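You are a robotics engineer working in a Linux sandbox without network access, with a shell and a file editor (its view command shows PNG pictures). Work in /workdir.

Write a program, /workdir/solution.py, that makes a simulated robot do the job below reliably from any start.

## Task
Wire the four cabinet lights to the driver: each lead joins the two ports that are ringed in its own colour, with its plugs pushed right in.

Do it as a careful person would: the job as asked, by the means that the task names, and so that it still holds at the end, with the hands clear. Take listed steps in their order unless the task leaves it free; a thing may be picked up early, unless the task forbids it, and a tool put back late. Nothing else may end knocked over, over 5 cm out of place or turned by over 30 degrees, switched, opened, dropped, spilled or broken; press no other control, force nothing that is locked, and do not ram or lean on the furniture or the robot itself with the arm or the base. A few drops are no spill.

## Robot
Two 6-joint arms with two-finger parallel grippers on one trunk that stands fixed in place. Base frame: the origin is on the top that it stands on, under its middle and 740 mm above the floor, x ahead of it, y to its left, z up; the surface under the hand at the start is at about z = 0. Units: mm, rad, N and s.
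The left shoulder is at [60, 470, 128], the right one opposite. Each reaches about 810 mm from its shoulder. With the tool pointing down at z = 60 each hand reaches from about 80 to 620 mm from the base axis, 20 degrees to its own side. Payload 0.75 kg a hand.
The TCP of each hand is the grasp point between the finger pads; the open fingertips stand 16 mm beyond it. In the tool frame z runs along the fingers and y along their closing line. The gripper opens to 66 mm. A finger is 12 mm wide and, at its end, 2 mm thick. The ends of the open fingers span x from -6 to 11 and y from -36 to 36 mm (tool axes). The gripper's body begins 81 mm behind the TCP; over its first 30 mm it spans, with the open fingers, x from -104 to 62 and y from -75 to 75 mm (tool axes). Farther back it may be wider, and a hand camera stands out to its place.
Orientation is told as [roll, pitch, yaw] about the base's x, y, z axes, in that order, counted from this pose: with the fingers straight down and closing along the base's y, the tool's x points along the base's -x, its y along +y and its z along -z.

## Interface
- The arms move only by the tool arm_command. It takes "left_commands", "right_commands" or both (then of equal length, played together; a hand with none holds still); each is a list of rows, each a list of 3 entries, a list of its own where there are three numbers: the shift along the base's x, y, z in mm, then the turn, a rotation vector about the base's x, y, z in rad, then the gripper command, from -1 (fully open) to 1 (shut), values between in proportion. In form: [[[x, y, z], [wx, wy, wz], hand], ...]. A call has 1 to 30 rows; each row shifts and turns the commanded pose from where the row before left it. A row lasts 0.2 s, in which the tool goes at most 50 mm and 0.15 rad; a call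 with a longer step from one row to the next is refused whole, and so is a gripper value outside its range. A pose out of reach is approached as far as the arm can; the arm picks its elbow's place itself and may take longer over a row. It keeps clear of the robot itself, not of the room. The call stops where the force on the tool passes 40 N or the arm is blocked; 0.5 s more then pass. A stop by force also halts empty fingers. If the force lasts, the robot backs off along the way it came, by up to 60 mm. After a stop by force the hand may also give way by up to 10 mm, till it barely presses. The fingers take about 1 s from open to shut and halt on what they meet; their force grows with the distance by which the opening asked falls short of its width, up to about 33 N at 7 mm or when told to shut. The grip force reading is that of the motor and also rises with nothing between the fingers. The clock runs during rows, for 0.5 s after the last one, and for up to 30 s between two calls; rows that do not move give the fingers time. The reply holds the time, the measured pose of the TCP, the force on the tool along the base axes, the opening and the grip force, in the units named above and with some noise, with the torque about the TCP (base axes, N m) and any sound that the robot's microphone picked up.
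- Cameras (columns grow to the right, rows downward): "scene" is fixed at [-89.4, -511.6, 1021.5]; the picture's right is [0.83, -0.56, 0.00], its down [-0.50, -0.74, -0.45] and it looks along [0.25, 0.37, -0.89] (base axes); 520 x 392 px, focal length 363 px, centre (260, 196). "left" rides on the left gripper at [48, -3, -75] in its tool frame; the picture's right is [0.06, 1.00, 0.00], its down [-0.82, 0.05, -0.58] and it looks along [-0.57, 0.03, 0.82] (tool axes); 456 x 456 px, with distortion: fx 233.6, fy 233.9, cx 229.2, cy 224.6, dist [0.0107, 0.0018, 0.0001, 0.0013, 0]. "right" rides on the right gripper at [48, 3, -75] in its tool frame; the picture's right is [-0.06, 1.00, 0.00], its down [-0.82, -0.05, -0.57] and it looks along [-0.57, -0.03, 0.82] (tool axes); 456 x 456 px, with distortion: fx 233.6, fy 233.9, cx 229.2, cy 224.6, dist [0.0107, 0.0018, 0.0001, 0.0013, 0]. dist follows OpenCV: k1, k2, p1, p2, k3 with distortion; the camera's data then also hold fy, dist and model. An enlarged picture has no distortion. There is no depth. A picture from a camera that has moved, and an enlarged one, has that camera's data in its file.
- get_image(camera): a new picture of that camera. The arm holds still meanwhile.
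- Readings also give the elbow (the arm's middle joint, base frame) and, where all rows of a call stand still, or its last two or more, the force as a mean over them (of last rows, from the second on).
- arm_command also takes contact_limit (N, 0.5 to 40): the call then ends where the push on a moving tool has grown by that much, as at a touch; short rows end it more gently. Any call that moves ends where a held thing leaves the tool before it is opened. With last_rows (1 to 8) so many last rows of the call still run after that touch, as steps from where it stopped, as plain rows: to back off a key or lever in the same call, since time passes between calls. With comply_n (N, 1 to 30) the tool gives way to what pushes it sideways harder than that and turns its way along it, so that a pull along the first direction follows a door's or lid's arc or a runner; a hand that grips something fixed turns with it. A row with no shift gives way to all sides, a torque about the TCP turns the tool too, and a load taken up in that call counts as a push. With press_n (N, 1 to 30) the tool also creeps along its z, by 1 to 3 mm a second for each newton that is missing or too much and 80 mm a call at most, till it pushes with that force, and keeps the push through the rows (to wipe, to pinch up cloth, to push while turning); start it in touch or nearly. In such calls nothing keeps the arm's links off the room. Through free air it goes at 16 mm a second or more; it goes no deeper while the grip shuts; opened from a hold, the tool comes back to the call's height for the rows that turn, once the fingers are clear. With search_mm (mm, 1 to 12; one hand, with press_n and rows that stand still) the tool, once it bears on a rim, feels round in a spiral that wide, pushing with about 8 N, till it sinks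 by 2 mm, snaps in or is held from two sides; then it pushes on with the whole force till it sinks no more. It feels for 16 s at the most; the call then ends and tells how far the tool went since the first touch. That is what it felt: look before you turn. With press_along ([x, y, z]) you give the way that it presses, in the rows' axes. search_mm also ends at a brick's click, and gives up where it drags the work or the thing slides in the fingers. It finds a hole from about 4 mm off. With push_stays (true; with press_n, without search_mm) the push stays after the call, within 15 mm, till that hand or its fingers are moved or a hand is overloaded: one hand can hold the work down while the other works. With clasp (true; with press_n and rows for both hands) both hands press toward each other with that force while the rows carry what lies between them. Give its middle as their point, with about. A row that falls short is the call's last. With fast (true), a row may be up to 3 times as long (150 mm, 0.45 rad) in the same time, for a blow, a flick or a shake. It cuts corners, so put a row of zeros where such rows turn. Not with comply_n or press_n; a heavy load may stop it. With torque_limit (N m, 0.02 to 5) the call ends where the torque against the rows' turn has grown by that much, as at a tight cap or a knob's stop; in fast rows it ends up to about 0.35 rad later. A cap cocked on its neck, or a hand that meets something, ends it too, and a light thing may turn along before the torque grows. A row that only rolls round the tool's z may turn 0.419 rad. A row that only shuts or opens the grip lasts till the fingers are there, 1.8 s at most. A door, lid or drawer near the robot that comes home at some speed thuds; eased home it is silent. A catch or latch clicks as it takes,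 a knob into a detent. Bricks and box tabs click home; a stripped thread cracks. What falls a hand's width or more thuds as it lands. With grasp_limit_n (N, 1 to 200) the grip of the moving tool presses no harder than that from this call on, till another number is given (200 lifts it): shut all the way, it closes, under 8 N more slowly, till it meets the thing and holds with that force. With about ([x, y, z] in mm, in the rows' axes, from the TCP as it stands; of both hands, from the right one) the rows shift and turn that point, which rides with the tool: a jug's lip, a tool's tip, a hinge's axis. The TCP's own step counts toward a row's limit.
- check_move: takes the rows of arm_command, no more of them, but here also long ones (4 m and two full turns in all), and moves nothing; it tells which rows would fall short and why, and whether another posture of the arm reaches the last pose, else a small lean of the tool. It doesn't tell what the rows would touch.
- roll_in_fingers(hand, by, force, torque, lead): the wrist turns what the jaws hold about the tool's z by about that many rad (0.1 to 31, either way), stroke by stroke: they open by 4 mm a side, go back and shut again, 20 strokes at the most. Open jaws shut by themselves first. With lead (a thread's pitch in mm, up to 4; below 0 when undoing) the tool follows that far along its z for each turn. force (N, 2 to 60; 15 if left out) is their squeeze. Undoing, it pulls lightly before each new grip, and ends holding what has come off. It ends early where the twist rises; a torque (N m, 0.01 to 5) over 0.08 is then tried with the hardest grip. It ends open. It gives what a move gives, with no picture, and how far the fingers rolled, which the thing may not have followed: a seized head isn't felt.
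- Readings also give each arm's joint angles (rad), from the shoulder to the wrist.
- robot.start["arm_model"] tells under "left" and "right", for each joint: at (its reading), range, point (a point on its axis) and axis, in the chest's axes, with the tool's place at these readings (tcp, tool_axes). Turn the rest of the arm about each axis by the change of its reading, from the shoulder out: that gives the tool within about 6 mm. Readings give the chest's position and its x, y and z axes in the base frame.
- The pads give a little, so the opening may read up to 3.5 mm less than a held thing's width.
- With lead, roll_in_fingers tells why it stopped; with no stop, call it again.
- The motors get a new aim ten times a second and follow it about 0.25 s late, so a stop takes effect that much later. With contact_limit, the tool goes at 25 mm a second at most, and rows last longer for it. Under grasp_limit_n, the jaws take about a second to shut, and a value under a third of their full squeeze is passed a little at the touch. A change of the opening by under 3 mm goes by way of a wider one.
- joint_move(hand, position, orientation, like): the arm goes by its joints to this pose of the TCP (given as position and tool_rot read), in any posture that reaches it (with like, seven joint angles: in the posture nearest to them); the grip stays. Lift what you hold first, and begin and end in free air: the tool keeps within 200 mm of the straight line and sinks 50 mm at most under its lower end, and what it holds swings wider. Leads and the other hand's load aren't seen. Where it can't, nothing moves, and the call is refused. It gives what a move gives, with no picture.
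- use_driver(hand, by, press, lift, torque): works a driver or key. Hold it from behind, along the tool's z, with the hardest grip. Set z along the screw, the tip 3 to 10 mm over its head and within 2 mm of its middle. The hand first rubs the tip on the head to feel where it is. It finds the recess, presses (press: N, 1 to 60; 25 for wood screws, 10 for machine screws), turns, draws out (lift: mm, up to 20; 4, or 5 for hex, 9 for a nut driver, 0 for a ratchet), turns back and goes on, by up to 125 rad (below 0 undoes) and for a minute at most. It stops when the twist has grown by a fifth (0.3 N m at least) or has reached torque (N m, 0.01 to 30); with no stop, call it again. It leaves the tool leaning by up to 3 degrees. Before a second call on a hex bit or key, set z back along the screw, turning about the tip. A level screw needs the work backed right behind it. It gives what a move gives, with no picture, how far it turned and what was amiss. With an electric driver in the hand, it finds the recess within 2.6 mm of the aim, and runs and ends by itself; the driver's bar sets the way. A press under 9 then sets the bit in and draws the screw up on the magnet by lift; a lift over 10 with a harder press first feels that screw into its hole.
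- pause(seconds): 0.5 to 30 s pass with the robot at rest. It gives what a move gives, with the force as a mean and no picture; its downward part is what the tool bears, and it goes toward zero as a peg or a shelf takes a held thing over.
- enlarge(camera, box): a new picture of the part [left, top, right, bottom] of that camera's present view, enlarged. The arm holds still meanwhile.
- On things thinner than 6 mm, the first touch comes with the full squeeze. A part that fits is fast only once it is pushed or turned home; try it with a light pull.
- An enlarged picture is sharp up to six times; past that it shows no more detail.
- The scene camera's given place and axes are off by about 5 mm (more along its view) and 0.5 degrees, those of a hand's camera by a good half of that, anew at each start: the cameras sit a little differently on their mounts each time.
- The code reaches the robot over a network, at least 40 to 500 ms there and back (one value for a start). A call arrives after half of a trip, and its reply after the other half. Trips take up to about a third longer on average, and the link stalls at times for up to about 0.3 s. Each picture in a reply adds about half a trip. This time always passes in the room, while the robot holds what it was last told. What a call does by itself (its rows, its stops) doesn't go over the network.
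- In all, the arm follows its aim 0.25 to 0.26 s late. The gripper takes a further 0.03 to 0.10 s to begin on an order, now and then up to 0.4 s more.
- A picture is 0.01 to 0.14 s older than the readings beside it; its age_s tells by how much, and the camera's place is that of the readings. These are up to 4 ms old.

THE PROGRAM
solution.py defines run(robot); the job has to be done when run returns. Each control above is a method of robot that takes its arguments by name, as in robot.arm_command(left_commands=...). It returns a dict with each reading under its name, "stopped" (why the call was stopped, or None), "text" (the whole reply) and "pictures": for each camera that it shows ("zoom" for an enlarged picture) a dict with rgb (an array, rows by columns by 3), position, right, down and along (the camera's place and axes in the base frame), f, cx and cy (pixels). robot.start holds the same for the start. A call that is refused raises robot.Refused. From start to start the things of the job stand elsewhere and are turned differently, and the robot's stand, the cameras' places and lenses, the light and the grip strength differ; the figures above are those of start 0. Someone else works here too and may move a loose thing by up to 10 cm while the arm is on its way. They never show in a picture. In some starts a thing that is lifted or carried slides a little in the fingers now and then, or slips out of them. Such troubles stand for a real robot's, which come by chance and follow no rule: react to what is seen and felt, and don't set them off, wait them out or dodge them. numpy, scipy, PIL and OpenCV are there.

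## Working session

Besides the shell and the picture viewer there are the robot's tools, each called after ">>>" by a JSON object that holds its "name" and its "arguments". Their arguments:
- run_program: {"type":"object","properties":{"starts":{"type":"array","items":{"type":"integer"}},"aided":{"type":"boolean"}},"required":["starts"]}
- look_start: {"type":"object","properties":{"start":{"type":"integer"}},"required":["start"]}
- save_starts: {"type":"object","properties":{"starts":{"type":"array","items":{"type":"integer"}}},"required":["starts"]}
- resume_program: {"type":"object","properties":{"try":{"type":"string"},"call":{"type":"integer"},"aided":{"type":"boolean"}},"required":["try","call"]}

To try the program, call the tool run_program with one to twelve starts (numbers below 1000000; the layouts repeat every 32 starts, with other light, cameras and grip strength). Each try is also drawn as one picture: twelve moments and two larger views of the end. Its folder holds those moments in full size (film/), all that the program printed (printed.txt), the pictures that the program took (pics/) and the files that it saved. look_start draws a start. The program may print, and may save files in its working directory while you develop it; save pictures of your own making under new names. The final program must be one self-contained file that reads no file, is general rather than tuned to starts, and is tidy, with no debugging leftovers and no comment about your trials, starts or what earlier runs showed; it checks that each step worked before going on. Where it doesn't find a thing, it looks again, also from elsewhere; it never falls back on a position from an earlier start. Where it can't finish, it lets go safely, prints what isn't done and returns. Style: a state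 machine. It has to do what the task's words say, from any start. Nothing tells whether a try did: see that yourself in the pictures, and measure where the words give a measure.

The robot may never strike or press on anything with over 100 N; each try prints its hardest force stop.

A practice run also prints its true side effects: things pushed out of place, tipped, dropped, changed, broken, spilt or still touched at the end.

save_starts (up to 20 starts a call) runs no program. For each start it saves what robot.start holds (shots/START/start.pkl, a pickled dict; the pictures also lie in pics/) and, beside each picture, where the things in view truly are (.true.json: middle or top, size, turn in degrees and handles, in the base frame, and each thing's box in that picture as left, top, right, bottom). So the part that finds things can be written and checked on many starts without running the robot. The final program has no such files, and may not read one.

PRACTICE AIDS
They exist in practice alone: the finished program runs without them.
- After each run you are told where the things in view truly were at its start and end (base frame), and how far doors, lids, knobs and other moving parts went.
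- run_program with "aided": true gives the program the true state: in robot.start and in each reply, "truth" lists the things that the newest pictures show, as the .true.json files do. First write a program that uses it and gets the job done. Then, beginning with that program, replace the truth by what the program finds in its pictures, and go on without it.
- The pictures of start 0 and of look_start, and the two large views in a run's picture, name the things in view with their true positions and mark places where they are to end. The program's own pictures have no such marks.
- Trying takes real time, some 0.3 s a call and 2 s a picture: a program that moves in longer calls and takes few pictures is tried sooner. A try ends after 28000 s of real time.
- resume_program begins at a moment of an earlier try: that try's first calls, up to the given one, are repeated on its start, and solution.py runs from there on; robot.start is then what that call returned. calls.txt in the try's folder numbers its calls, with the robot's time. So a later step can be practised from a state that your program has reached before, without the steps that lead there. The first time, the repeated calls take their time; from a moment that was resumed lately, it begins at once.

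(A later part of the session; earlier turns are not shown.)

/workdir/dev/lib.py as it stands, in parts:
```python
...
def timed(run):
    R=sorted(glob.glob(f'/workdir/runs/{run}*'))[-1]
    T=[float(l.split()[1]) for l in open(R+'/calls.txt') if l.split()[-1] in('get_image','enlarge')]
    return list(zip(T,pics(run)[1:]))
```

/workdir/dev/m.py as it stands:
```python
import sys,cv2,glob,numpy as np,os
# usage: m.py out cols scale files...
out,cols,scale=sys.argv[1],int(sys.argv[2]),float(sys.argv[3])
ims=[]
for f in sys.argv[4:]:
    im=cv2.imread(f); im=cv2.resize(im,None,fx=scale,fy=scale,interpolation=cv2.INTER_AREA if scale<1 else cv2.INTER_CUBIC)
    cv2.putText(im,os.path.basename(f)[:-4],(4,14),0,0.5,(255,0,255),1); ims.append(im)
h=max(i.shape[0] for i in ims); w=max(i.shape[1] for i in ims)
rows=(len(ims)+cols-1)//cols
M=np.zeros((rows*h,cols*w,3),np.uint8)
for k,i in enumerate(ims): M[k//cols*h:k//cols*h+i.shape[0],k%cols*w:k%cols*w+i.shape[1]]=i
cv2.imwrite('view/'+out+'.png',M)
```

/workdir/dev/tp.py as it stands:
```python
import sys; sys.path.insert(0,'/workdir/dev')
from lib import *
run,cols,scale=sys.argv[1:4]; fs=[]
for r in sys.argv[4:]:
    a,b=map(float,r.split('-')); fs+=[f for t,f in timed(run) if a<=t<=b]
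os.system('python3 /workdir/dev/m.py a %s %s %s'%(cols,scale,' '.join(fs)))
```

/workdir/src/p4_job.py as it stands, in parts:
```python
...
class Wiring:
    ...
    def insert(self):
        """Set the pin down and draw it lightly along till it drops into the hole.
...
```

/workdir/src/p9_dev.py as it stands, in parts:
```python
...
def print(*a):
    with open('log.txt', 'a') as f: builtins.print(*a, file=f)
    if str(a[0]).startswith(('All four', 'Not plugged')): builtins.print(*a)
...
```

View /workdir/view/b1.png

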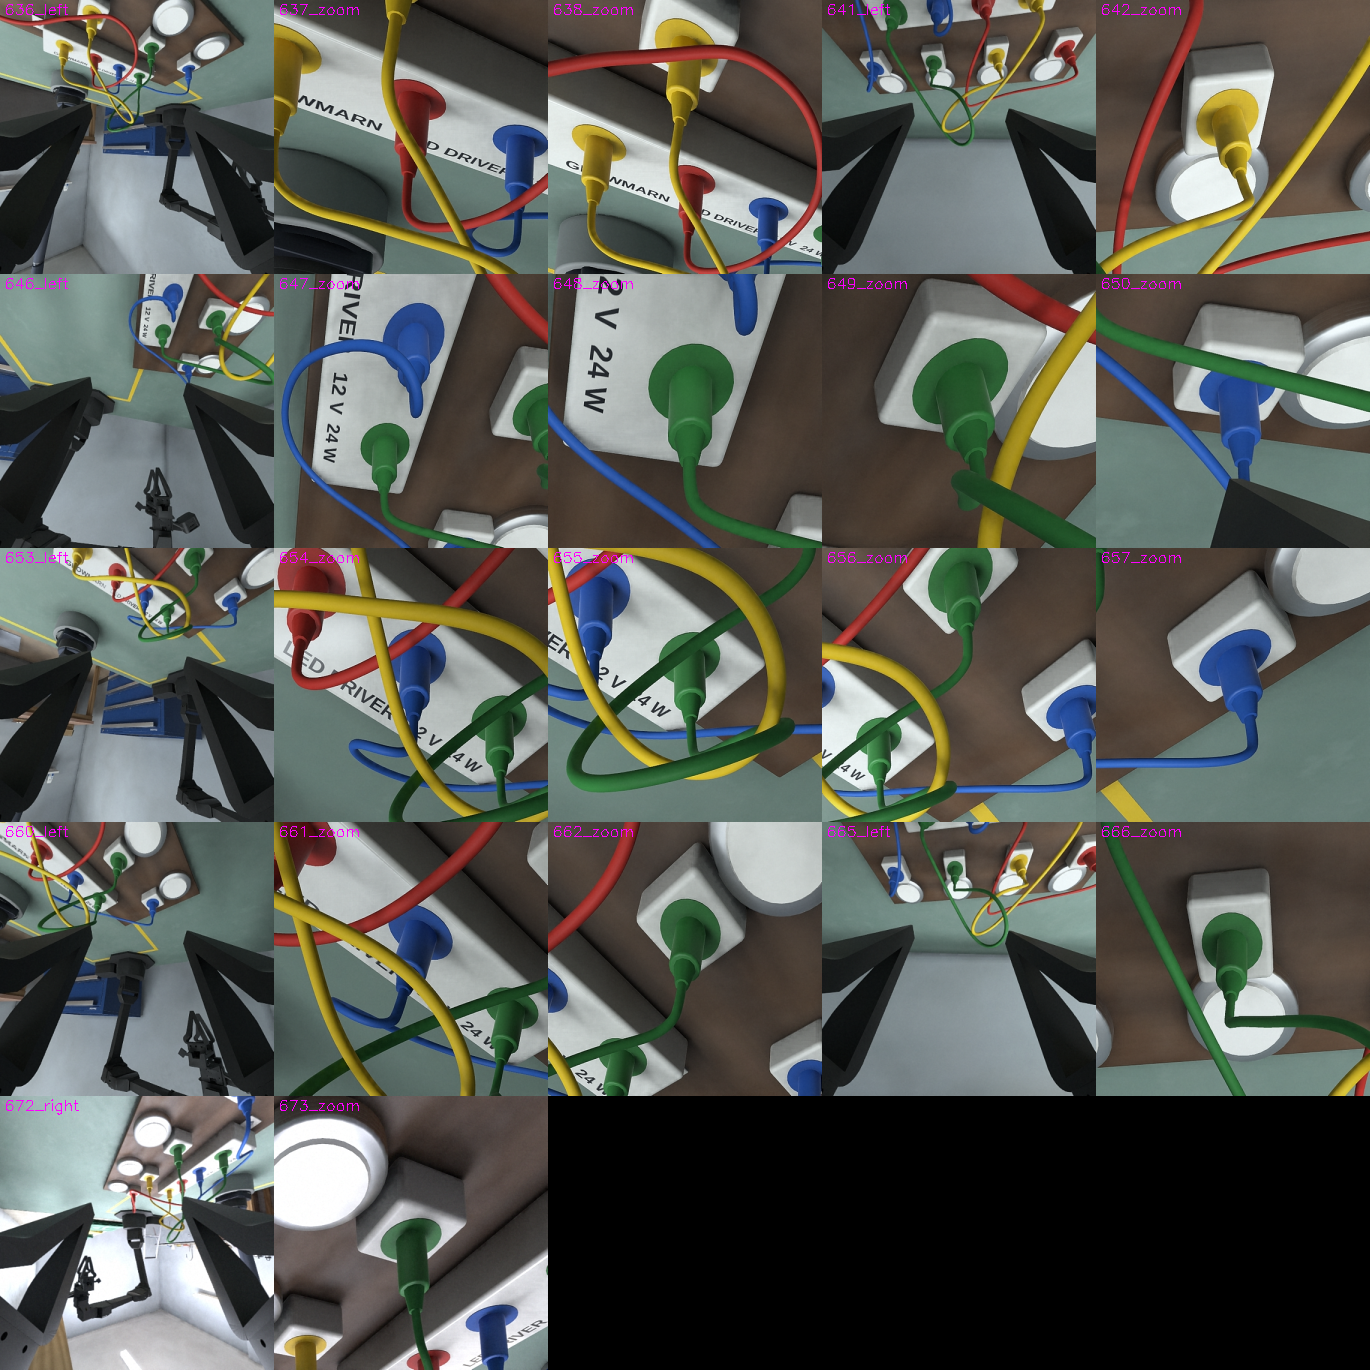

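View /workdir/view/b2.png

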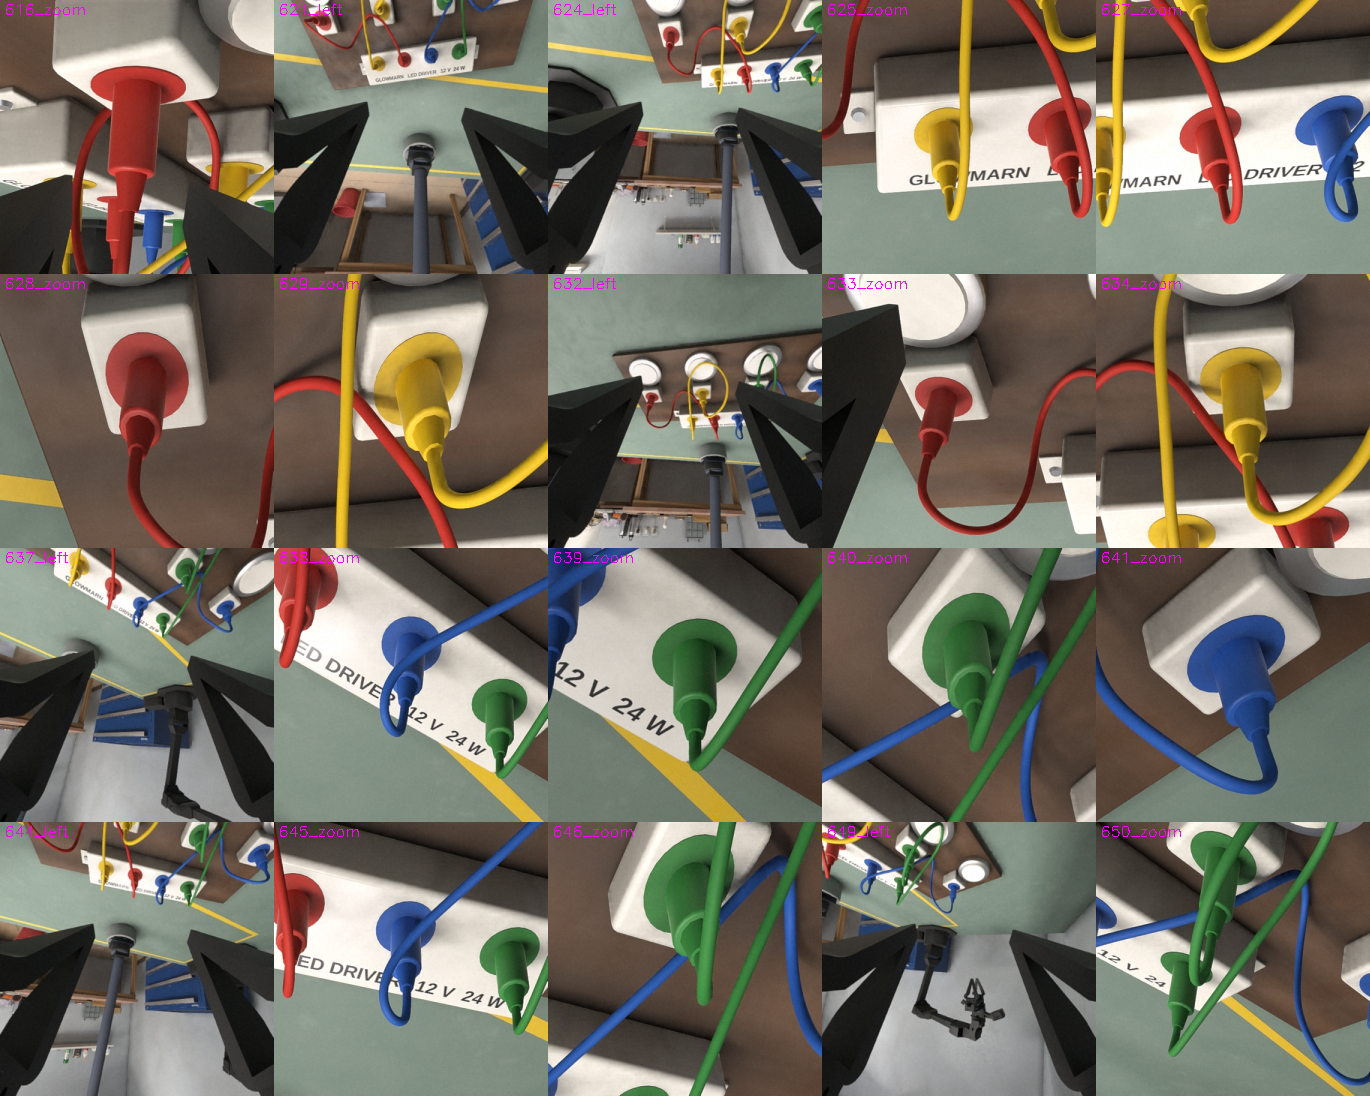

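View /workdir/view/b3.png

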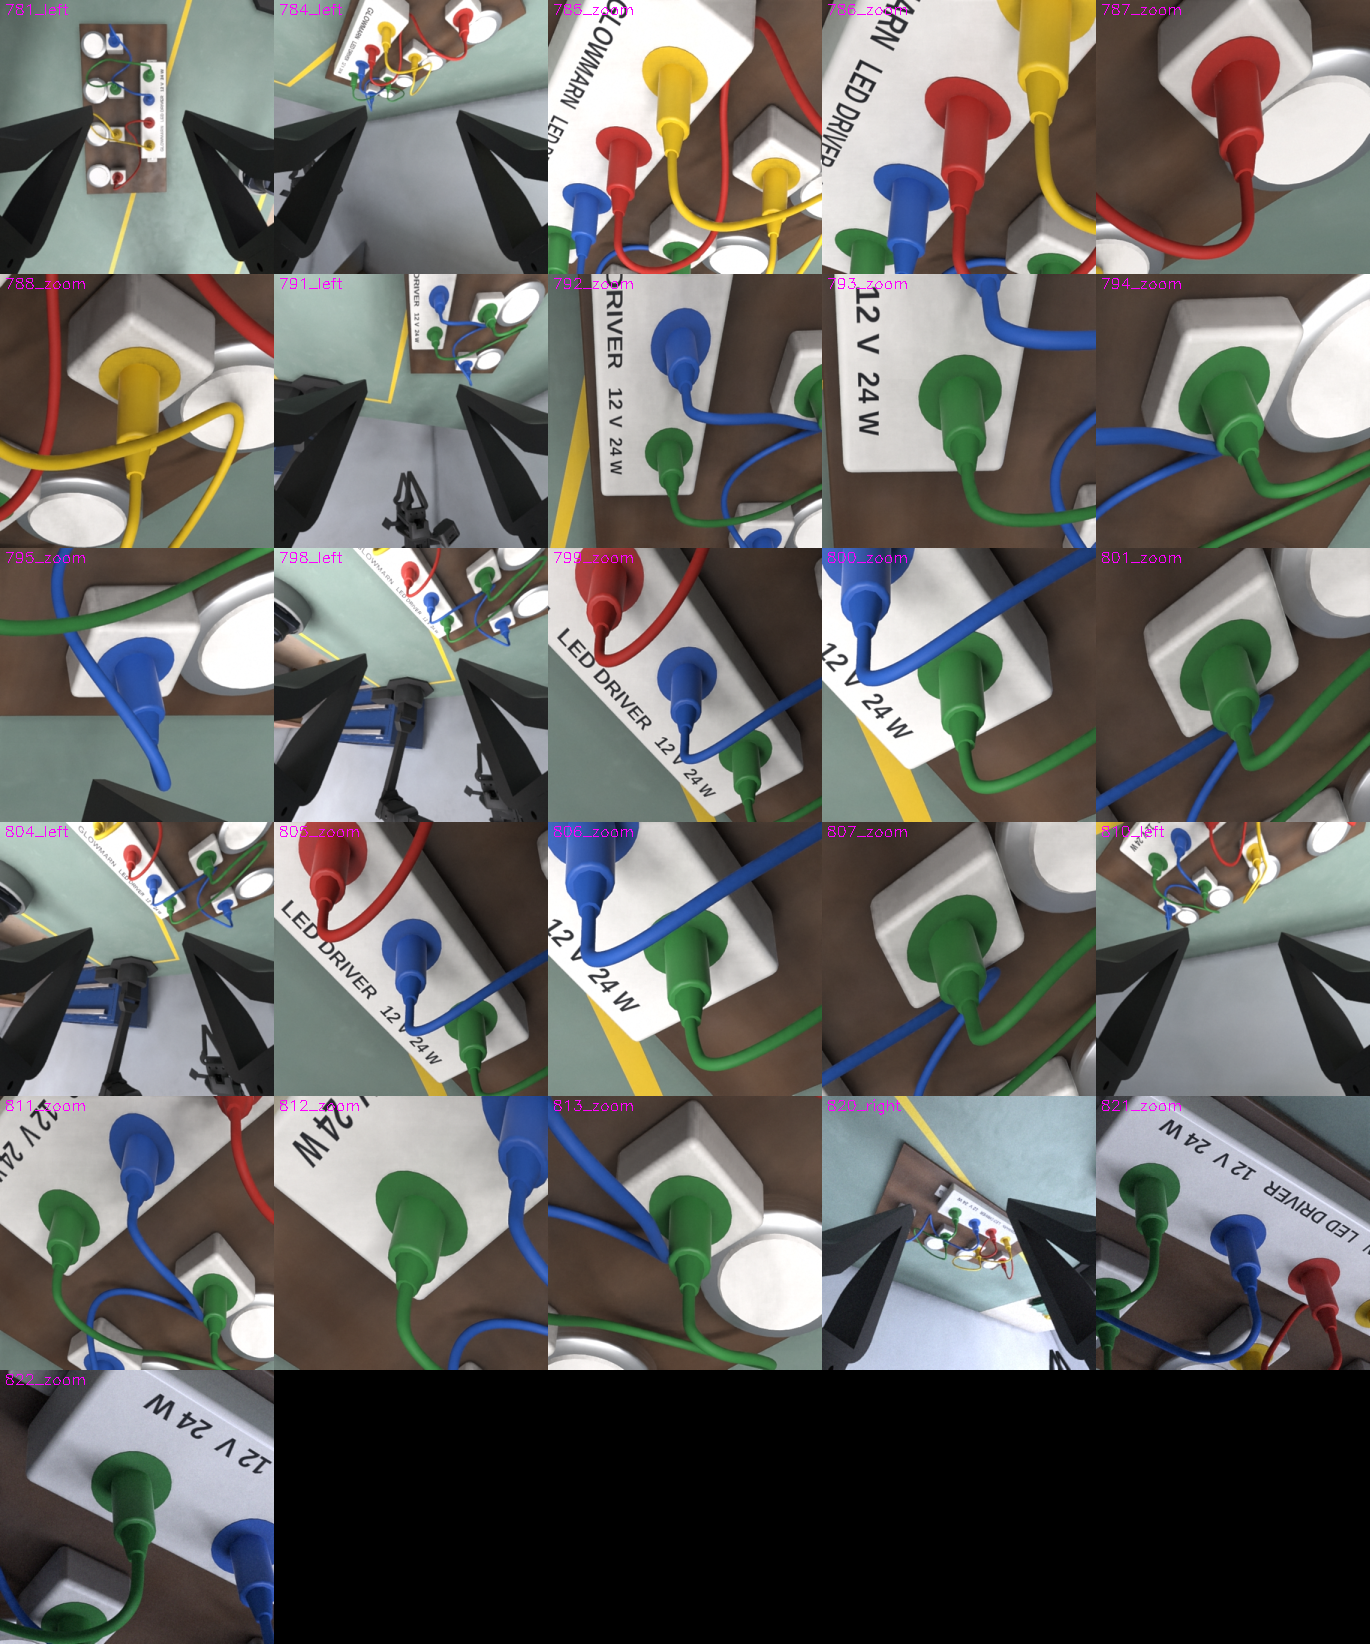

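```bash
cd /workdir && cmp solution.py runs/035_start321/solution.py && echo same; grep -nE "print\(|open\(|pickle|imwrite|imread|truth|trace|TODO|XXX|debug|start [0-9]|trial|earlier run|time\.sleep" solution.py; python3 -m pyflakes solution.py 2>&1 | head; grep -n "ended early" -B22 -A6 solution.py | sed -n 1,90p; awk '{print $NF}' runs/035_start321/calls.txt | sort | uniq -c; head -3 runs/035_start321/calls.txt; grep -vE "(enlarge|get_image|check_move|arm_command)$" runs/035_start321/calls.txt | head
```

```text
same
1139:                print("Setback:", trouble)
1467:            print("While pushing:", trouble)
1799:                    print("While clearing the hands:", trouble)
1804:        print("Not plugged in: " + ", ".join(missing) if missing else "All four lights are wired.")
python3.13: No module named pyflakes
799-        return [[(b[0] - a[0]).tolist(), rotvec_of(b[1] @ a[1].T).tolist(), self.grip]
800-                for a, b in zip([start] + path, path)]
801-
802-    def command(self, rows, **options):
803-        reply = self.listen(self.robot.arm_command(**{self.side + "_commands": rows}, **options))
804-        self.read(reply)
805-        return reply
806-
807-    def can_follow(self, path, then=()):
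808-        rows = self.rows(self.pose, path[::-(len(path) // 26 + 1)][::-1] + list(then))
809-        return "fall short" not in self.listen(self.robot.check_move(**{self.side + "_commands": rows}))["text"]
810-
811-    def follow(self, path):
812-        """Move the tool from where it stands through the poses of `path`."""
813-        poses = [self.pose] + path
814-        for change in np.diff([self.inverse(pose) for pose in poses], axis=0):
815-            self.trail = np.clip(self.trail + change / JOINT_PLAY, -1, 1)
816-        for start in range(0, len(path), 30):
817-            stretch = path[start:start + 30]
818-            reply = self.command(self.rows(poses[start], stretch))
819-            if reply["stopped"] or ("out of reach" in reply["text"] and norm(self.pos - stretch[-1][0]) > 25):
820-                self.trail = np.zeros(6)
821:                raise Trouble("a move of the %s arm ended early" % self.side)
822-        self.windup = self.windup + self.inverse(path[-1]) - self.inverse(self.pose)
823-
824-    def relax(self, windup):
825-        """Stop pressing: take back what the joints have been sent in vain since `windup` was noted."""
826-        self.follow(self.sweep(self.pose, self.forward(self.inverse(self.pose) + windup - self.windup)))
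827-
    375 arm_command
     62 check_move
    160 enlarge
     30 get_image
1 0.8 s arm_command
2 0.9 s check_move
3 4.1 s arm_command
```

```bash
cd /workdir && sed -n '/^class Wiring/,$p' solution.py | sed -n 1,420p
```

```text
class Wiring:
    """A state machine: each state is a method that does one step, checks it and gives the next."""

    def __init__(self, robot):
        self.robot = robot
        self.sounds = []
        self.arms = [Arm(robot, side, self.sounds) for side in ("left", "right")]
        self.room = Room()
        self.last_seen, self.worker = {}, {}     # for each lead, where it lay and which arm is to take it
        self.gaps, self.pushes = {}, Counter()   # for each port, the gap at its plug's foot and the pushes to close it
        self.colour = self.index = self.port = self.azimuth = self.hold = self.held = None
        self.plugs, self.tried_holds, self.tried_places, self.tried_azimuths = [], [], [], []
        self.misses = self.sweeps = self.brushes = 0

    def run(self):
        state, steps = self.start, 0
        while state:
            try:
                state = state()
            except (Trouble, ValueError, self.robot.Refused) as trouble:
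                print("Setback:", trouble)
                self.misses += 1
                state = self.recover
            steps += 1
            if (steps > MOST_STEPS or self.arm.clock > MOST_SECONDS) and state not in (None, self.release):
                state = self.finish

    # helpers: the leads

    @property
    def colours(self):
        return self.room.panel.colours if self.room.panel else None

    def ports_of(self, colour):
        return [i for i, c in enumerate(self.colours) if c == colour]

    def owner(self, colour):
        """The arm on whose side a lead's ports are."""
        panel = self.room.panel
        return self.arms[int(panel.place(PORTS[self.ports_of(colour)]).mean(0)[1] < panel.origin[1])]

    def other_arm(self):
        return self.arms[1 - self.arms.index(self.arm)]

    def hand_over(self):
        self.worker[self.colour] = self.other_arm()

    def anchor(self):
        """Where the present lead's seated end is, if it has one."""
        seated = [i for i in self.ports_of(self.colour) if i in self.room.seated]
        return self.room.panel.port(seated[0]) if seated else None

    def tether(self):
        """The same, while the hand holds the lead's other end."""
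        return self.anchor() if self.held else None

    def proud(self):
        """The ports whose plugs stand too high."""
        return {i for i in self.room.seated if self.gaps.get(i, 0.0) > min(0.33 + 0.3 * self.pushes[i], 1.0)}

    # helpers: moving

    def go(self, goal, levels=(0, 150, 185, 220), then=()):
        """Move to a pose if there is a way to it, and on from there through the poses of `then`."""
        for path in self.room.routes(self.arm, goal, levels, self.tether()):
            if self.arm.can_follow(path, then):
                self.arm.follow(path)
                return True
        return False

    def park(self):
        arm = self.arm
        if not any(self.go((np.array([x, y * arm.way, 230.0]), FINGERS_DOWN), (0, 150, 230, 300))
                   for x, y in ((330, 400), (400, 330))):
            raise Trouble("the %s arm has no way to its rest" % arm.side)

    def change_to(self, arm):
        self.park()
        self.arm = arm
        arm.set_gap(FULL_GAP, 1)

    def rise(self, by):
        """Lift the hand, also where it has been pressing on something."""
        arm, goal = self.arm, self.arm.pos[2] + by
        for _ in range(4):
            if arm.pos[2] < goal - 5:
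                arm.shift(UP * (goal - arm.pos[2]))

    def touch_force(self):
        return float(np.clip(self.arm.upward_force, 2.0, 8.0)) + 5.0

    def lowest(self, touch):
        """How low the hand may be sent without pressing harder than `touch`."""
        return self.arm.pos[2] + (self.arm.upward_force - touch) / STIFFNESS

    def lower_to_touch(self, most):
        arm, (pos, axes), touch = self.arm, self.arm.pose, self.touch_force()
        for _ in range(int(most / 3)):
            if arm.upward_force < touch:
                arm.nudge((np.r_[pos[:2], arm.pos[2] - 3.0], axes), 3.0)

    # helpers: looking

    def look_at(self, points, distance, attempt=0, slope=0.0):
        """A picture of these points from above, or by `slope` from the side; None if the hand
        has no place to look from. Each attempt takes it from another direction."""
        arm, middle, tether = self.arm, points.mean(0), self.tether()
        now, options = arm.inverse(arm.pose), []
        hand = np.vstack(hand_points(FULL_GAP))
        for azimuth, lean, sight, side in itertools.product(rad(np.arange(0, 360, 20)), rad([0, -18, -36]) + slope,
                                                            rad([4, 28]), rad([-15, 0, 15])):
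            axes = leaning(azimuth, lean)
            ray = axes @ unit([-np.sin(sight), np.sin(side), np.cos(sight)])
            pose = (middle - ray * distance - axes @ arm.mount[0], axes)
            if arm.ease(pose) > 0.15 and pose[0][2] > 150:
                cost = (12 * (1 - arm.would_see(pose, points).mean()) + 3 * abs(angle_between(ray, -UP) - slope)
                        + 0.1 * self.room.in_arches(pose, hand) + 0.3 * norm(arm.inverse(pose) - now)
                        + 0.2 * max(self.room.span(pose, tether) - 190, 0)
                        + 1.5 * np.cos(azimuth - 2.1 * attempt) * (attempt > 0))
                options.append((cost, pose))
        for _, pose in sorted(options, key=first)[:80]:
            if self.room.clearance(arm, pose, hand) > 25 and self.go(pose):
                return arm.look()
        return None

    def spot_plugs(self, view):
        """The present lead's loose plugs in a wide picture, each checked in an enlarged one."""
        ports = self.ports_of(self.colour)
        fixed = [self.room.panel.port(i) + UP * height for i in ports
                 for height in ((0, 15, 30) if i in self.room.seated else (0,))]

        def may_be(plug):
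            sight = plug.middle - view.pos
            return all(angle_between(sight, point - view.pos) * norm(sight) > 15 for point in fixed)

        plugs, zoomed = [], []
        for guess in filter(may_be, plug_candidates(view, self.colour, 9.0, 10)):
            if len(zoomed) < 4 and all(norm(guess.middle - place) > 48 for place in zoomed):
                zoomed.append(guess.middle)
                for plug in loose_plugs(self.arm.zoom(guess.middle, 75), self.colour, (9.0, 40.0), may_be):
                    if (plug.quality > 0.72 and plug.misfit < 0.26
                            and all(norm(plug.middle - other.middle) > 11 for other in plugs)):
                        plugs.append(plug)
            if len(plugs) >= len(set(ports) - self.room.seated):
                break
        return plugs

    def see_again(self, plug, half_widths=(42, 70), must=True):
        for half_width in half_widths:
            view = self.arm.zoom(plug.middle, half_width)
            found = loose_plugs(view, self.colour, (plug.middle[2],),
                                lambda p: norm(p.middle - plug.middle) < 0.8 * half_width, [plug])
            if found:
                plug = min(found, key=lambda p: norm(p.middle - plug.middle) + 20 * angle_between(p.axis, plug.axis))
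                self.last_seen[self.colour] = plug.middle
                return plug
        if must:
            raise Trouble("the %s plug isn't where it was" % self.colour)
        return plug

    def examine(self, index, near, radius):
        """Take a close picture of a port, and note whether it has its plug and how that stands."""
        colour = self.colours[index]
        view = self.arm.zoom(near.centre + UP * 12, 28 + radius)
        port = find_port(view, colour, near.centre, near.normal, radius)
        gap = port and foot_gap(view, colour, port)
        if gap is not None:
            self.gaps[index] = gap
        if gap == np.inf:
            self.room.seated.discard(index)
        return port

    def view_from_side(self, ports):
        """Examine these ports from the side, from one direction after another, till each is known."""
        panel = self.room.panel
        for attempt in range(4):
            unknown = [i for i in ports if i not in self.gaps]
            if unknown and self.look_at(panel.place(PORTS[unknown]), 270, attempt, rad(48)):
                offset, radius = np.zeros(3), 30
                for i in unknown:
                    port = self.examine(i, Port(panel.port(i) + offset, UP, 0.0), radius)
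                    if port and port.quality > 0.45:
                        offset, radius = port.centre - panel.port(i), 14

    # helpers: gripping

    def least_lean(self):
        """The hand can't lean far back over a lead that arches up to its seated end."""
        return rad(-60 if self.anchor() is None else -33)

    def holds(self, plug, choice=HOLDS, least_room=0.0):
        """The holds that the hand has room for on this plug, each with its cost."""
        options = []
        for hold in choice:
            room = self.room.grasp_room(self.arm, grasp_pose(plug, hold))
            if room > least_room and (hold.backward or hold.lean > self.least_lean()):
                tried = sum(2.0 for place, other in self.tried_holds
                            if norm(place - plug.middle) < 30 and other[:2] == hold[:2]
                            and abs(other.lean - hold.lean) < rad(10))
                options.append((hold_cost(plug, hold) + 0.15 * max(8 - room, 0) + tried, hold))
        return options

    def grasp_at(self, plug):
        """The tool pose that takes the plug as it lies now; the hand's lean is suited to that."""
        options = self.holds(plug, [hold for hold in HOLDS if hold[:2] == self.hold[:2]], -12.0)
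        if not options:
            raise Trouble("the %s plug has slid to where the hand has no room" % self.colour)
        self.hold = min(options, key=lambda option: option[0] + abs(option[1].lean - self.hold.lean) / rad(9)
                        + 0.8 * (option[1] != self.hold))[1]
        return grasp_pose(plug, self.hold)

    def check_grip(self):
        if not self.arm.holds_plug:
            raise Trouble("the %s plug isn't between the fingers" % self.colour)

    def measure_grip(self):
        """See how the plug lies in the fingers, and tell whether it can be plugged in like that."""
        arm = self.arm
        self.check_grip()
        self.held = arm.held_plug(arm.zoom(arm.in_base(self.held).at(-12), 32), self.colour, self.held)
        return self.grip_will_do()

    def grip_will_do(self):
        ahead = (self.held.face - FINGER_CORNER) @ self.held.axis
        return self.held.quality > 0.5 and 1.5 < ahead < 14 and LEAST_SLANT < self.held.slant < MOST_SLANT

    def places_to_lay(self):
        """Places on the bench for the held plug, each with the arm that could take it well there, the
        best first. A lead with a seated end stays put only if it is stretched out away from that end."""
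        now, anchor, options = self.arm.in_base(self.held), self.anchor(), []
        if anchor is None:
            places = [([x, y * self.arm.way], way) for x in range(140, 561, 60) for y in range(40, 521, 60)
                      for way in rad(np.arange(0, 360, 30))]
        else:
            places = [((anchor + reach * heading(way))[:2], way + off) for way in rad(np.arange(0, 360, 10))
                      for reach, off in ((229, 0.0), (206, 0.0), (215, 0.4), (215, -0.4))]
        hold = Hold(False, 0.0, max(-BEST_SLANT, self.least_lean() + rad(4)))
        for (xy, way), taker in itertools.product(places, {self.arm, self.owner(self.colour)}):
            plug = Plug(np.r_[xy, BODY_RADIUS], heading(way))
            if self.room.from_panel(np.array([plug.tip, plug.tail])).min() < 25:
                continue
            room = min(self.room.grasp_room(taker, grasp_pose(Plug(plug.face, heading(way + off)), hold))
                       for off in rad([-18, 0, 18]))
            cost = (0.04 * norm((plug.middle - now.middle)[:2]) + 3 * angle_between(plug.axis, now.axis)
                    - min(room, 25, 3 * room) + 40 * (taker is not self.owner(self.colour))
                    + sum(max(15 - 0.15 * norm(plug.face - tried), 0) for tried in self.tried_places))
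            if anchor is not None:
                cost += 20 * abs(wrap(way - bearing(plug.face - anchor)))
            options.append((cost, plug, taker))
        return [option[1:] for option in sorted(options, key=first)]

    def put_down(self):
        """Lay the held plug on the bench, loosen the fingers and tell how it lies."""
        arm = self.arm
        for (place, taker), lean in itertools.product(self.places_to_lay(), (self.least_lean() + rad(5), rad(-15))):
            pos, axes = laying_pose(self.held, place, lean)
            if self.room.grasp_room(arm, (pos, axes)) > 0 and self.go((pos + UP * 45, axes), (0, 100, 140, 180, 220)):
                break
        else:
            raise Trouble("there is no room to lay the %s plug down" % self.colour)
        self.tried_places.append(place.face)
        arm.nudge((pos + UP * 20, axes))
        self.lower_to_touch(39)
        plug, self.held = arm.in_base(self.held), None
        self.last_seen[self.colour], self.worker[self.colour] = plug.middle, taker
        arm.set_gap(LOOSE_GAP)
        return plug

    # helpers: plugging in

    def azimuths(self, held):
        """The sides from which the hand can work at the present port, the best first: with room
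        for it, outside the leads' arches, and unlike those that have failed."""
        arm, room, options = self.arm, self.room, []
        fingers, body = hand_points(2 * BODY_RADIUS)
        hand = np.vstack([fingers, body])
        others = sorted(room.seated - {self.index})
        anchors = [room.panel.port(i) for i in others if self.colours[i] == self.colour]
        wanted = (bearing(self.port.centre - anchors[0]) if anchors
                  else arm.way * rad(90 if PORTS[self.index, 1] < 0 else 60))
        for azimuth in arm.way * rad(np.arange(-20, 220, 10)):
            pos, axes = home = plugging_pose(held, self.port, azimuth, -PIN_LENGTH)
            over, back = self.over_port(held, azimuth), drawn_back(home, RETREAT)
            ease = min(arm.ease(pose) for pose in (home, over, back))
            free = min(room.clearance(arm, pose, body) for pose in (home, back))
            if ease < 0.1 or free < 5:
                continue
            aside = room.from_panel(pos + hand @ axes.T, room.plug_boxes(others)).min() if others else 35
            cost = (15 * abs(wrap(azimuth - wanted)) - 1.5 * min(aside, 22) - min(free, 20) - 50 * min(ease, 0.3)
                    + 0.15 * room.in_arches(home, body)
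                    + sum(20 * max(1 - abs(wrap(azimuth - tried)) / rad(25), 0) for tried in self.tried_azimuths))
            options.append((cost, azimuth))
        return [azimuth for _, azimuth in sorted(options)]

    def over_port(self, held, azimuth):
        """Where a carried plug arrives: over its port, with the camera raised for a good view of it."""
        return plugging_pose(held, self.port, azimuth, 38, max(rad(50) - held.slant, 0.0))

    def note_port(self, port):
        self.room.panel.origin += port.centre - self.room.panel.port(self.index)
        self.port = port

    def sight_port(self, radius, half_width):
        """Measure the port, and in a close picture the held plug too. A ring that isn't
        where it was expected only counts if its empty socket shows."""
        arm = self.arm
        self.check_grip()
        view = arm.zoom((arm.in_base(self.held).tail + 1.2 * self.port.centre - UP * 8) / 2.2, half_width)
        if half_width < 60:
            held = arm.held_plug(view, self.colour, self.held, steady=True)
            self.held = held if held.quality > 0.6 else self.held
        port = find_port(view, self.colour, self.port.centre, self.port.normal, radius)
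        if port and (norm(port.centre - self.port.centre) < 12 or socket_share(view, port) > 0.2):
            self.note_port(port)
            return True
        return False

    def tip_offset(self):
        """The pin's tip from the port's middle: towards the hand's side, across that, and up."""
        offset = self.arm.in_base(self.held).tip - self.port.centre
        return offset @ shortest_turn(UP, self.port.normal) @ rot_z(self.azimuth)

    def aim(self, along, height, step):
        pos, axes = plugging_pose(self.held, self.port, self.azimuth, height)
        self.arm.nudge((pos + along * heading(self.azimuth), axes), step)

    def steer(self, along, height, within):
        for _ in range(4):
            self.aim(along, height, 8.0)
            miss = self.tip_offset() - [along, 0, height]
            if (norm(miss[:2]) < within and abs(miss[2]) < 2.0) or self.arm.upward_force > 18:
                break

    def snapped(self):
        return self.sounds[-1:] == ["snap"]

    def push_home(self, start):
        """Push till the plug snaps, and a little more; then stop pressing. A load makes the soft arm creep
        aside, which tilts and jams the pin, so each short step also steers back to the line through `start`."""
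        arm, (pos, axes), down = self.arm, start, -self.port.normal
        windup, steps_left = arm.windup, 16
        try:
            while steps_left and arm.upward_force < PLUGGING_FORCE and (arm.pos - pos) @ down < PIN_LENGTH + 3:
                back = pos + (arm.pos - pos) @ down * down - arm.pos
                arm.nudge((arm.pos + 1.5 * back + 3 * down, axes), 5.0)
                steps_left = min(steps_left - 1, 3) if self.snapped() else steps_left - 1
            arm.relax(windup)
        except Trouble as trouble:
            print("While pushing:", trouble)

    # states

    def start(self):
        for self.arm in self.arms[::-1]:
            self.arm.set_gap(FULL_GAP, 1)
            self.park()
        return self.survey

    def survey(self):
        """Find the panel and its ports' colours, and see that the seated plugs are still there."""
        if not self.held:
            self.arm.set_gap(FULL_GAP, 1)
        ports = (self.room.panel or Panel(np.array([320.0, 0.0, 0.0]), rot_z(-np.pi / 2), None)).place(PORTS)
        for attempt, (x, y) in enumerate(((0, 0), (0, 0), (0, -90), (0, 90), (60, 0), (-60, 0))):
            view = self.look_at(ports + [x, y, 0], 310, attempt and attempt + self.misses)
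            panel = view and find_panel(view, self.colours)
            if panel:
                self.room.panel = panel
                for i in sorted(self.room.seated):
                    if may_be_empty(view, self.colours[i], panel.port(i)):
                        self.examine(i, Port(panel.port(i), panel.axes[:, 2], 0.0), 6)
                return self.carry if self.held else self.choose
        if not self.held:
            self.change_to(self.other_arm())
        raise Trouble("the panel's ports can't be made out")

    def choose(self):
        """Work from the panel's middle outward, and give every lead its first plug before any its
        second: a finished lead's loop tends to fall over the middle, and would hide the ports there."""
        jobs = []
        for colour in HUES:
            owner = self.owner(colour)
            depth = {i: -PORTS[i, 0] * np.sign(self.room.panel.axes[1, 0]) * owner.way
                     for i in self.ports_of(colour) if i not in self.room.seated}
            if depth:
                jobs.append((-len(depth), self.worker.setdefault(colour, owner) is not self.arm,
                             -max(depth.values()), max(depth, key=depth.get)))
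        if not jobs:
            return self.revisit if self.proud() else self.inspect
        index = min(jobs)[-1]
        if self.index in self.room.seated or self.index is None:
            self.index, self.colour = index, self.colours[index]
            self.misses = self.sweeps = self.brushes = 0
            self.tried_holds, self.tried_places, self.tried_azimuths = [], [], []
        if self.worker[self.colour] is self.arm:
            return self.find
        self.change_to(self.worker[self.colour])
        return self.survey

    def find(self):
        """Look for a loose plug of the lead that this hand can take: where it should be, then all about."""
        arm, anchor = self.arm, self.anchor()
        likely = self.last_seen.get(self.colour, np.array([400.0, 410.0 * arm.way, 0.0]))
        if anchor is None:
            radius = 160
            places = [likely, likely] + [np.array([x, y * arm.way, 0.0]) for y in (280, 460, 80) for x in (290, 460)]
        else:
            radius = 110
            places = [anchor + reach * heading(bearing(likely - anchor) - arm.way * rad(aside))
                      for reach in (160, 110) for aside in (15, 75, -50, 135, 200)]
        for attempt, place in enumerate(places, self.misses):
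            view = self.look_at(place * [1, 1, 0] + np.vstack([circle(50, 4), circle(radius, 8)]), 310, attempt)
            if view and arm.mount_errors:
                self.plugs = self.spot_plugs(view)
                if any(self.holds(plug) for plug in self.plugs):
                    return self.approach
                if self.plugs and anchor is not None:
                    self.last_seen[self.colour] = self.plugs[0].middle
                    break
```

```bash
cd /workdir && cat runs/035_start321/printed.txt; python3 dev/tp.py 035_start321 9 0.33 92-190 && cp view/a.png view/b1.png; python3 -c "
import cv2; print(cv2.imread('/workdir/view/b1.png').shape)"; python3 - <<'E'
import sys; sys.path.insert(0,'/workdir/dev')
from lib import *
for s in (321,325):
    T=timed('035_start%d'%s)
    print(s,[(round(t),os.path.basename(f)[:-4]) for t,f in T if 'zoom' not in f])
E
```

```text
Setback: a move of the left arm ended early
All four lights are wired.
(450, 1350, 3)
321 [(13, '012_left'), (18, '016_left'), (83, '087_left'), (88, '090_left'), (136, '128_left'), (142, '131_left'), (198, '180_left'), (212, '189_right'), (217, '192_right'), (284, '255_right'), (288, '258_right'), (370, '321_right'), (375, '324_right'), (435, '377_right'), (438, '380_right'), (532, '474_right'), (547, '482_left'), (550, '485_left'), (606, '529_left'), (608, '532_left'), (705, '621_left'), (711, '624_left'), (714, '631_left'), (717, '636_left'), (724, '641_left'), (728, '646_left'), (732, '653_left'), (735, '660_left'), (741, '665_left'), (752, '672_right')]
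325 [(16, '012_left'), (21, '016_left'), (90, '075_left'), (96, '079_left'), (176, '140_left'), (188, '148_right'), (194, '151_right'), (288, '215_right'), (294, '219_right'), (399, '290_right'), (405, '293_right'), (482, '349_right'), (485, '352_right'), (585, '426_right'), (601, '434_left'), (604, '437_left'), (626, '450_left'), (631, '453_left'), (763, '557_left'), (767, '560_left'), (845, '615_left'), (850, '618_left'), (855, '625_left'), (860, '630_left'), (866, '637_left')]
```

View /workdir/view/b1.png

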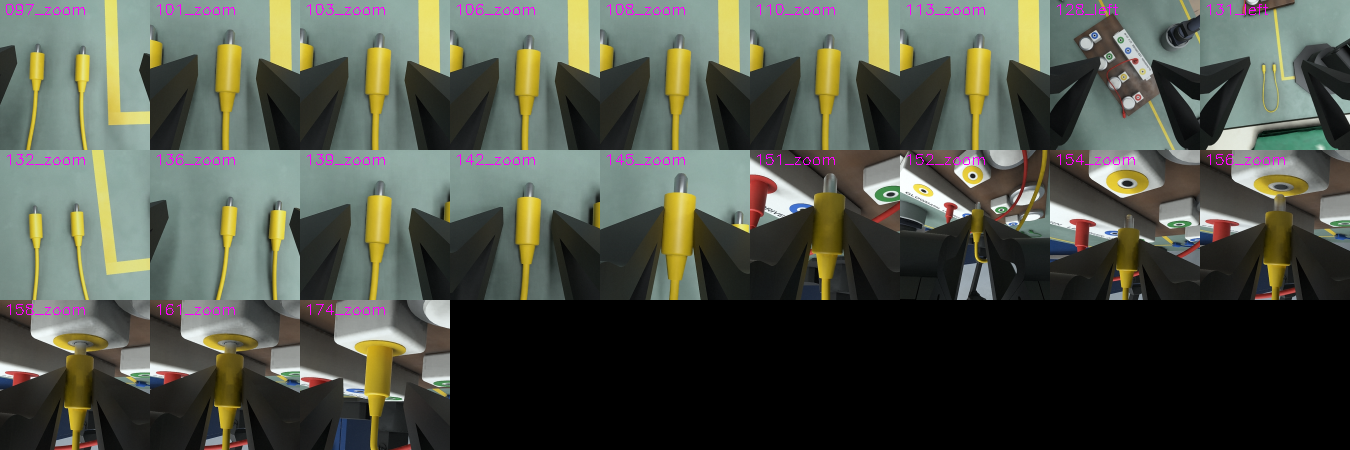

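```bash
cd /workdir && python3 dev/m.py b1 2 1.2 runs/035_start321/film/03_98s.png runs/035_start321/film/04_124s.png; awk '$2>90 && $2<137' runs/035_start321/calls.txt | tr '\n' ';'; python3 dev/tp.py 035_start325 10 0.3 600-845 && cp view/a.png view/b2.png
```

```text
78 91.4 s check_move;79 98.0 s arm_command;80 100.2 s arm_command;81 100.3 s enlarge;82 103.5 s arm_command;83 105.3 s arm_command;84 105.4 s enlarge;85 108.0 s arm_command;86 108.1 s enlarge;87 110.2 s arm_command;88 110.2 s enlarge;89 112.4 s arm_command;90 112.5 s enlarge;91 115.1 s arm_command;92 115.2 s enlarge;93 117.5 s arm_command;94 117.6 s enlarge;95 119.8 s arm_command;96 120.8 s arm_command;97 121.6 s arm_command;98 122.4 s arm_command;99 123.2 s arm_command;100 124.0 s arm_command;101 124.8 s arm_command;102 125.6 s arm_command;103 128.0 s arm_command;104 129.8 s arm_command;105 130.1 s check_move;106 135.7 s arm_command;107 135.8 s get_image;108 136.3 s check_move;
```

View /workdir/view/b1.png

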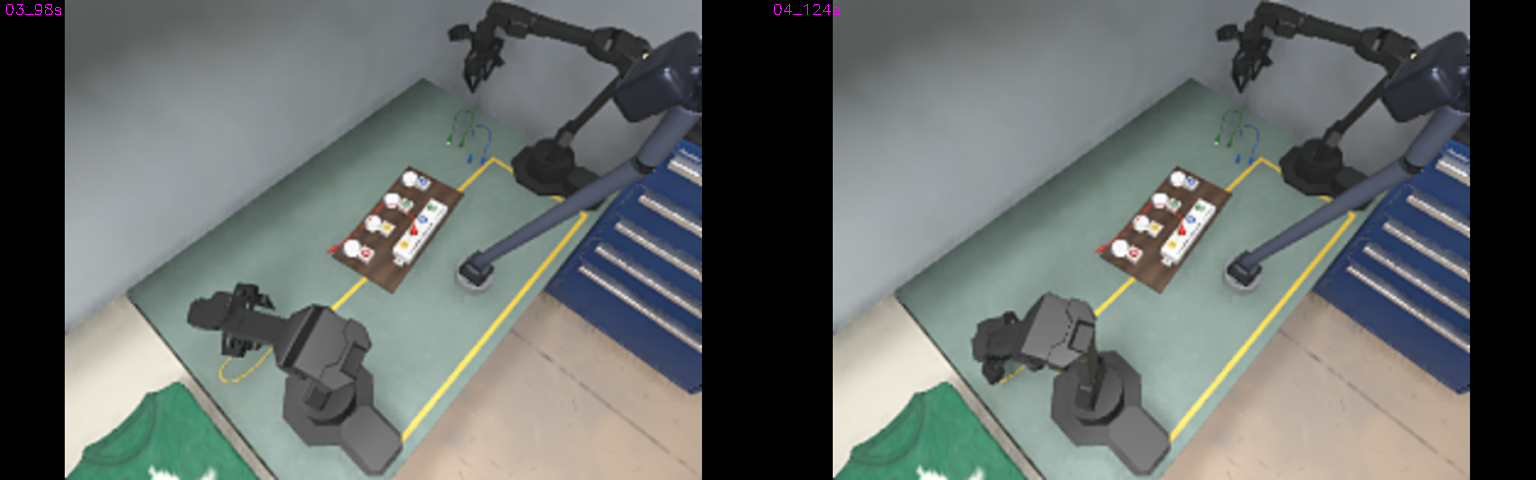

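View /workdir/view/b2.png

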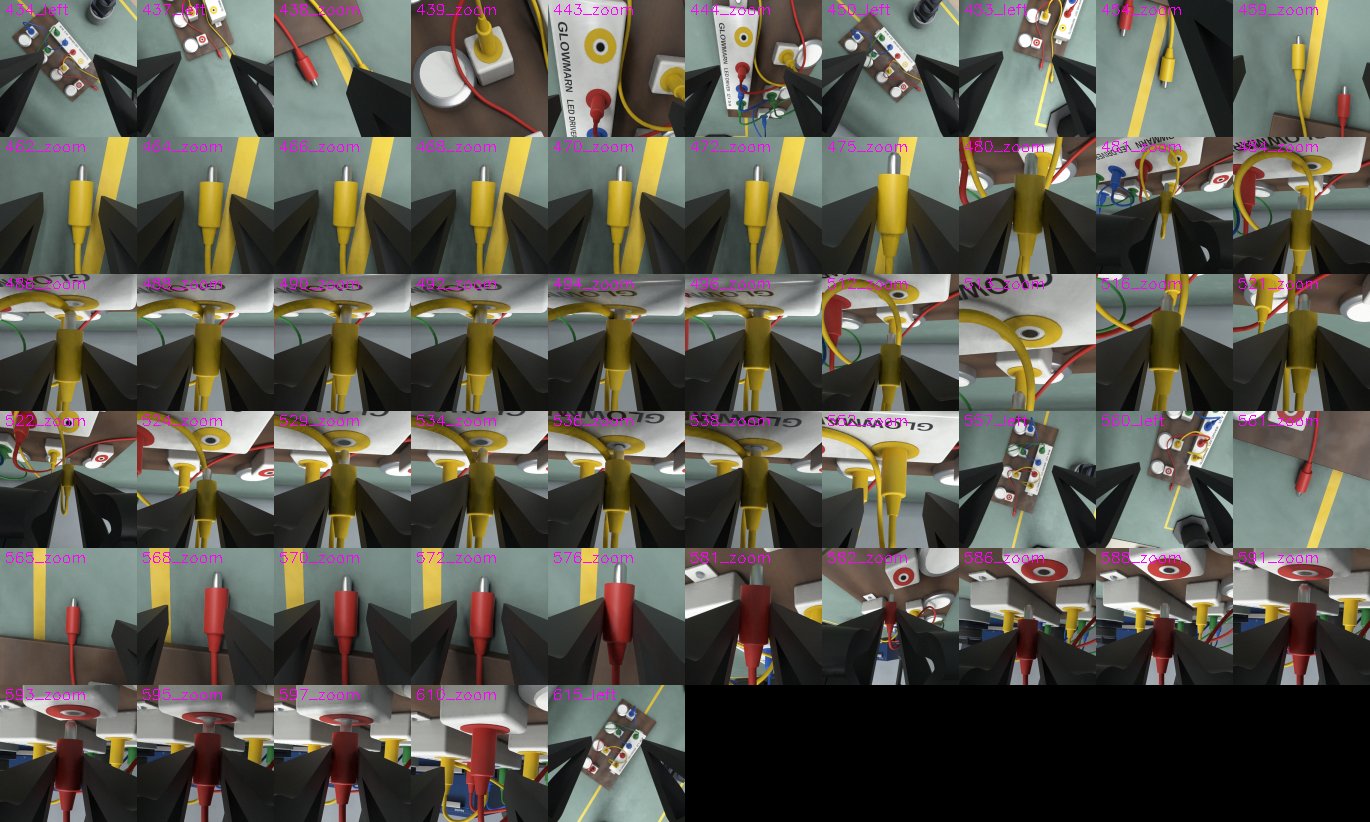

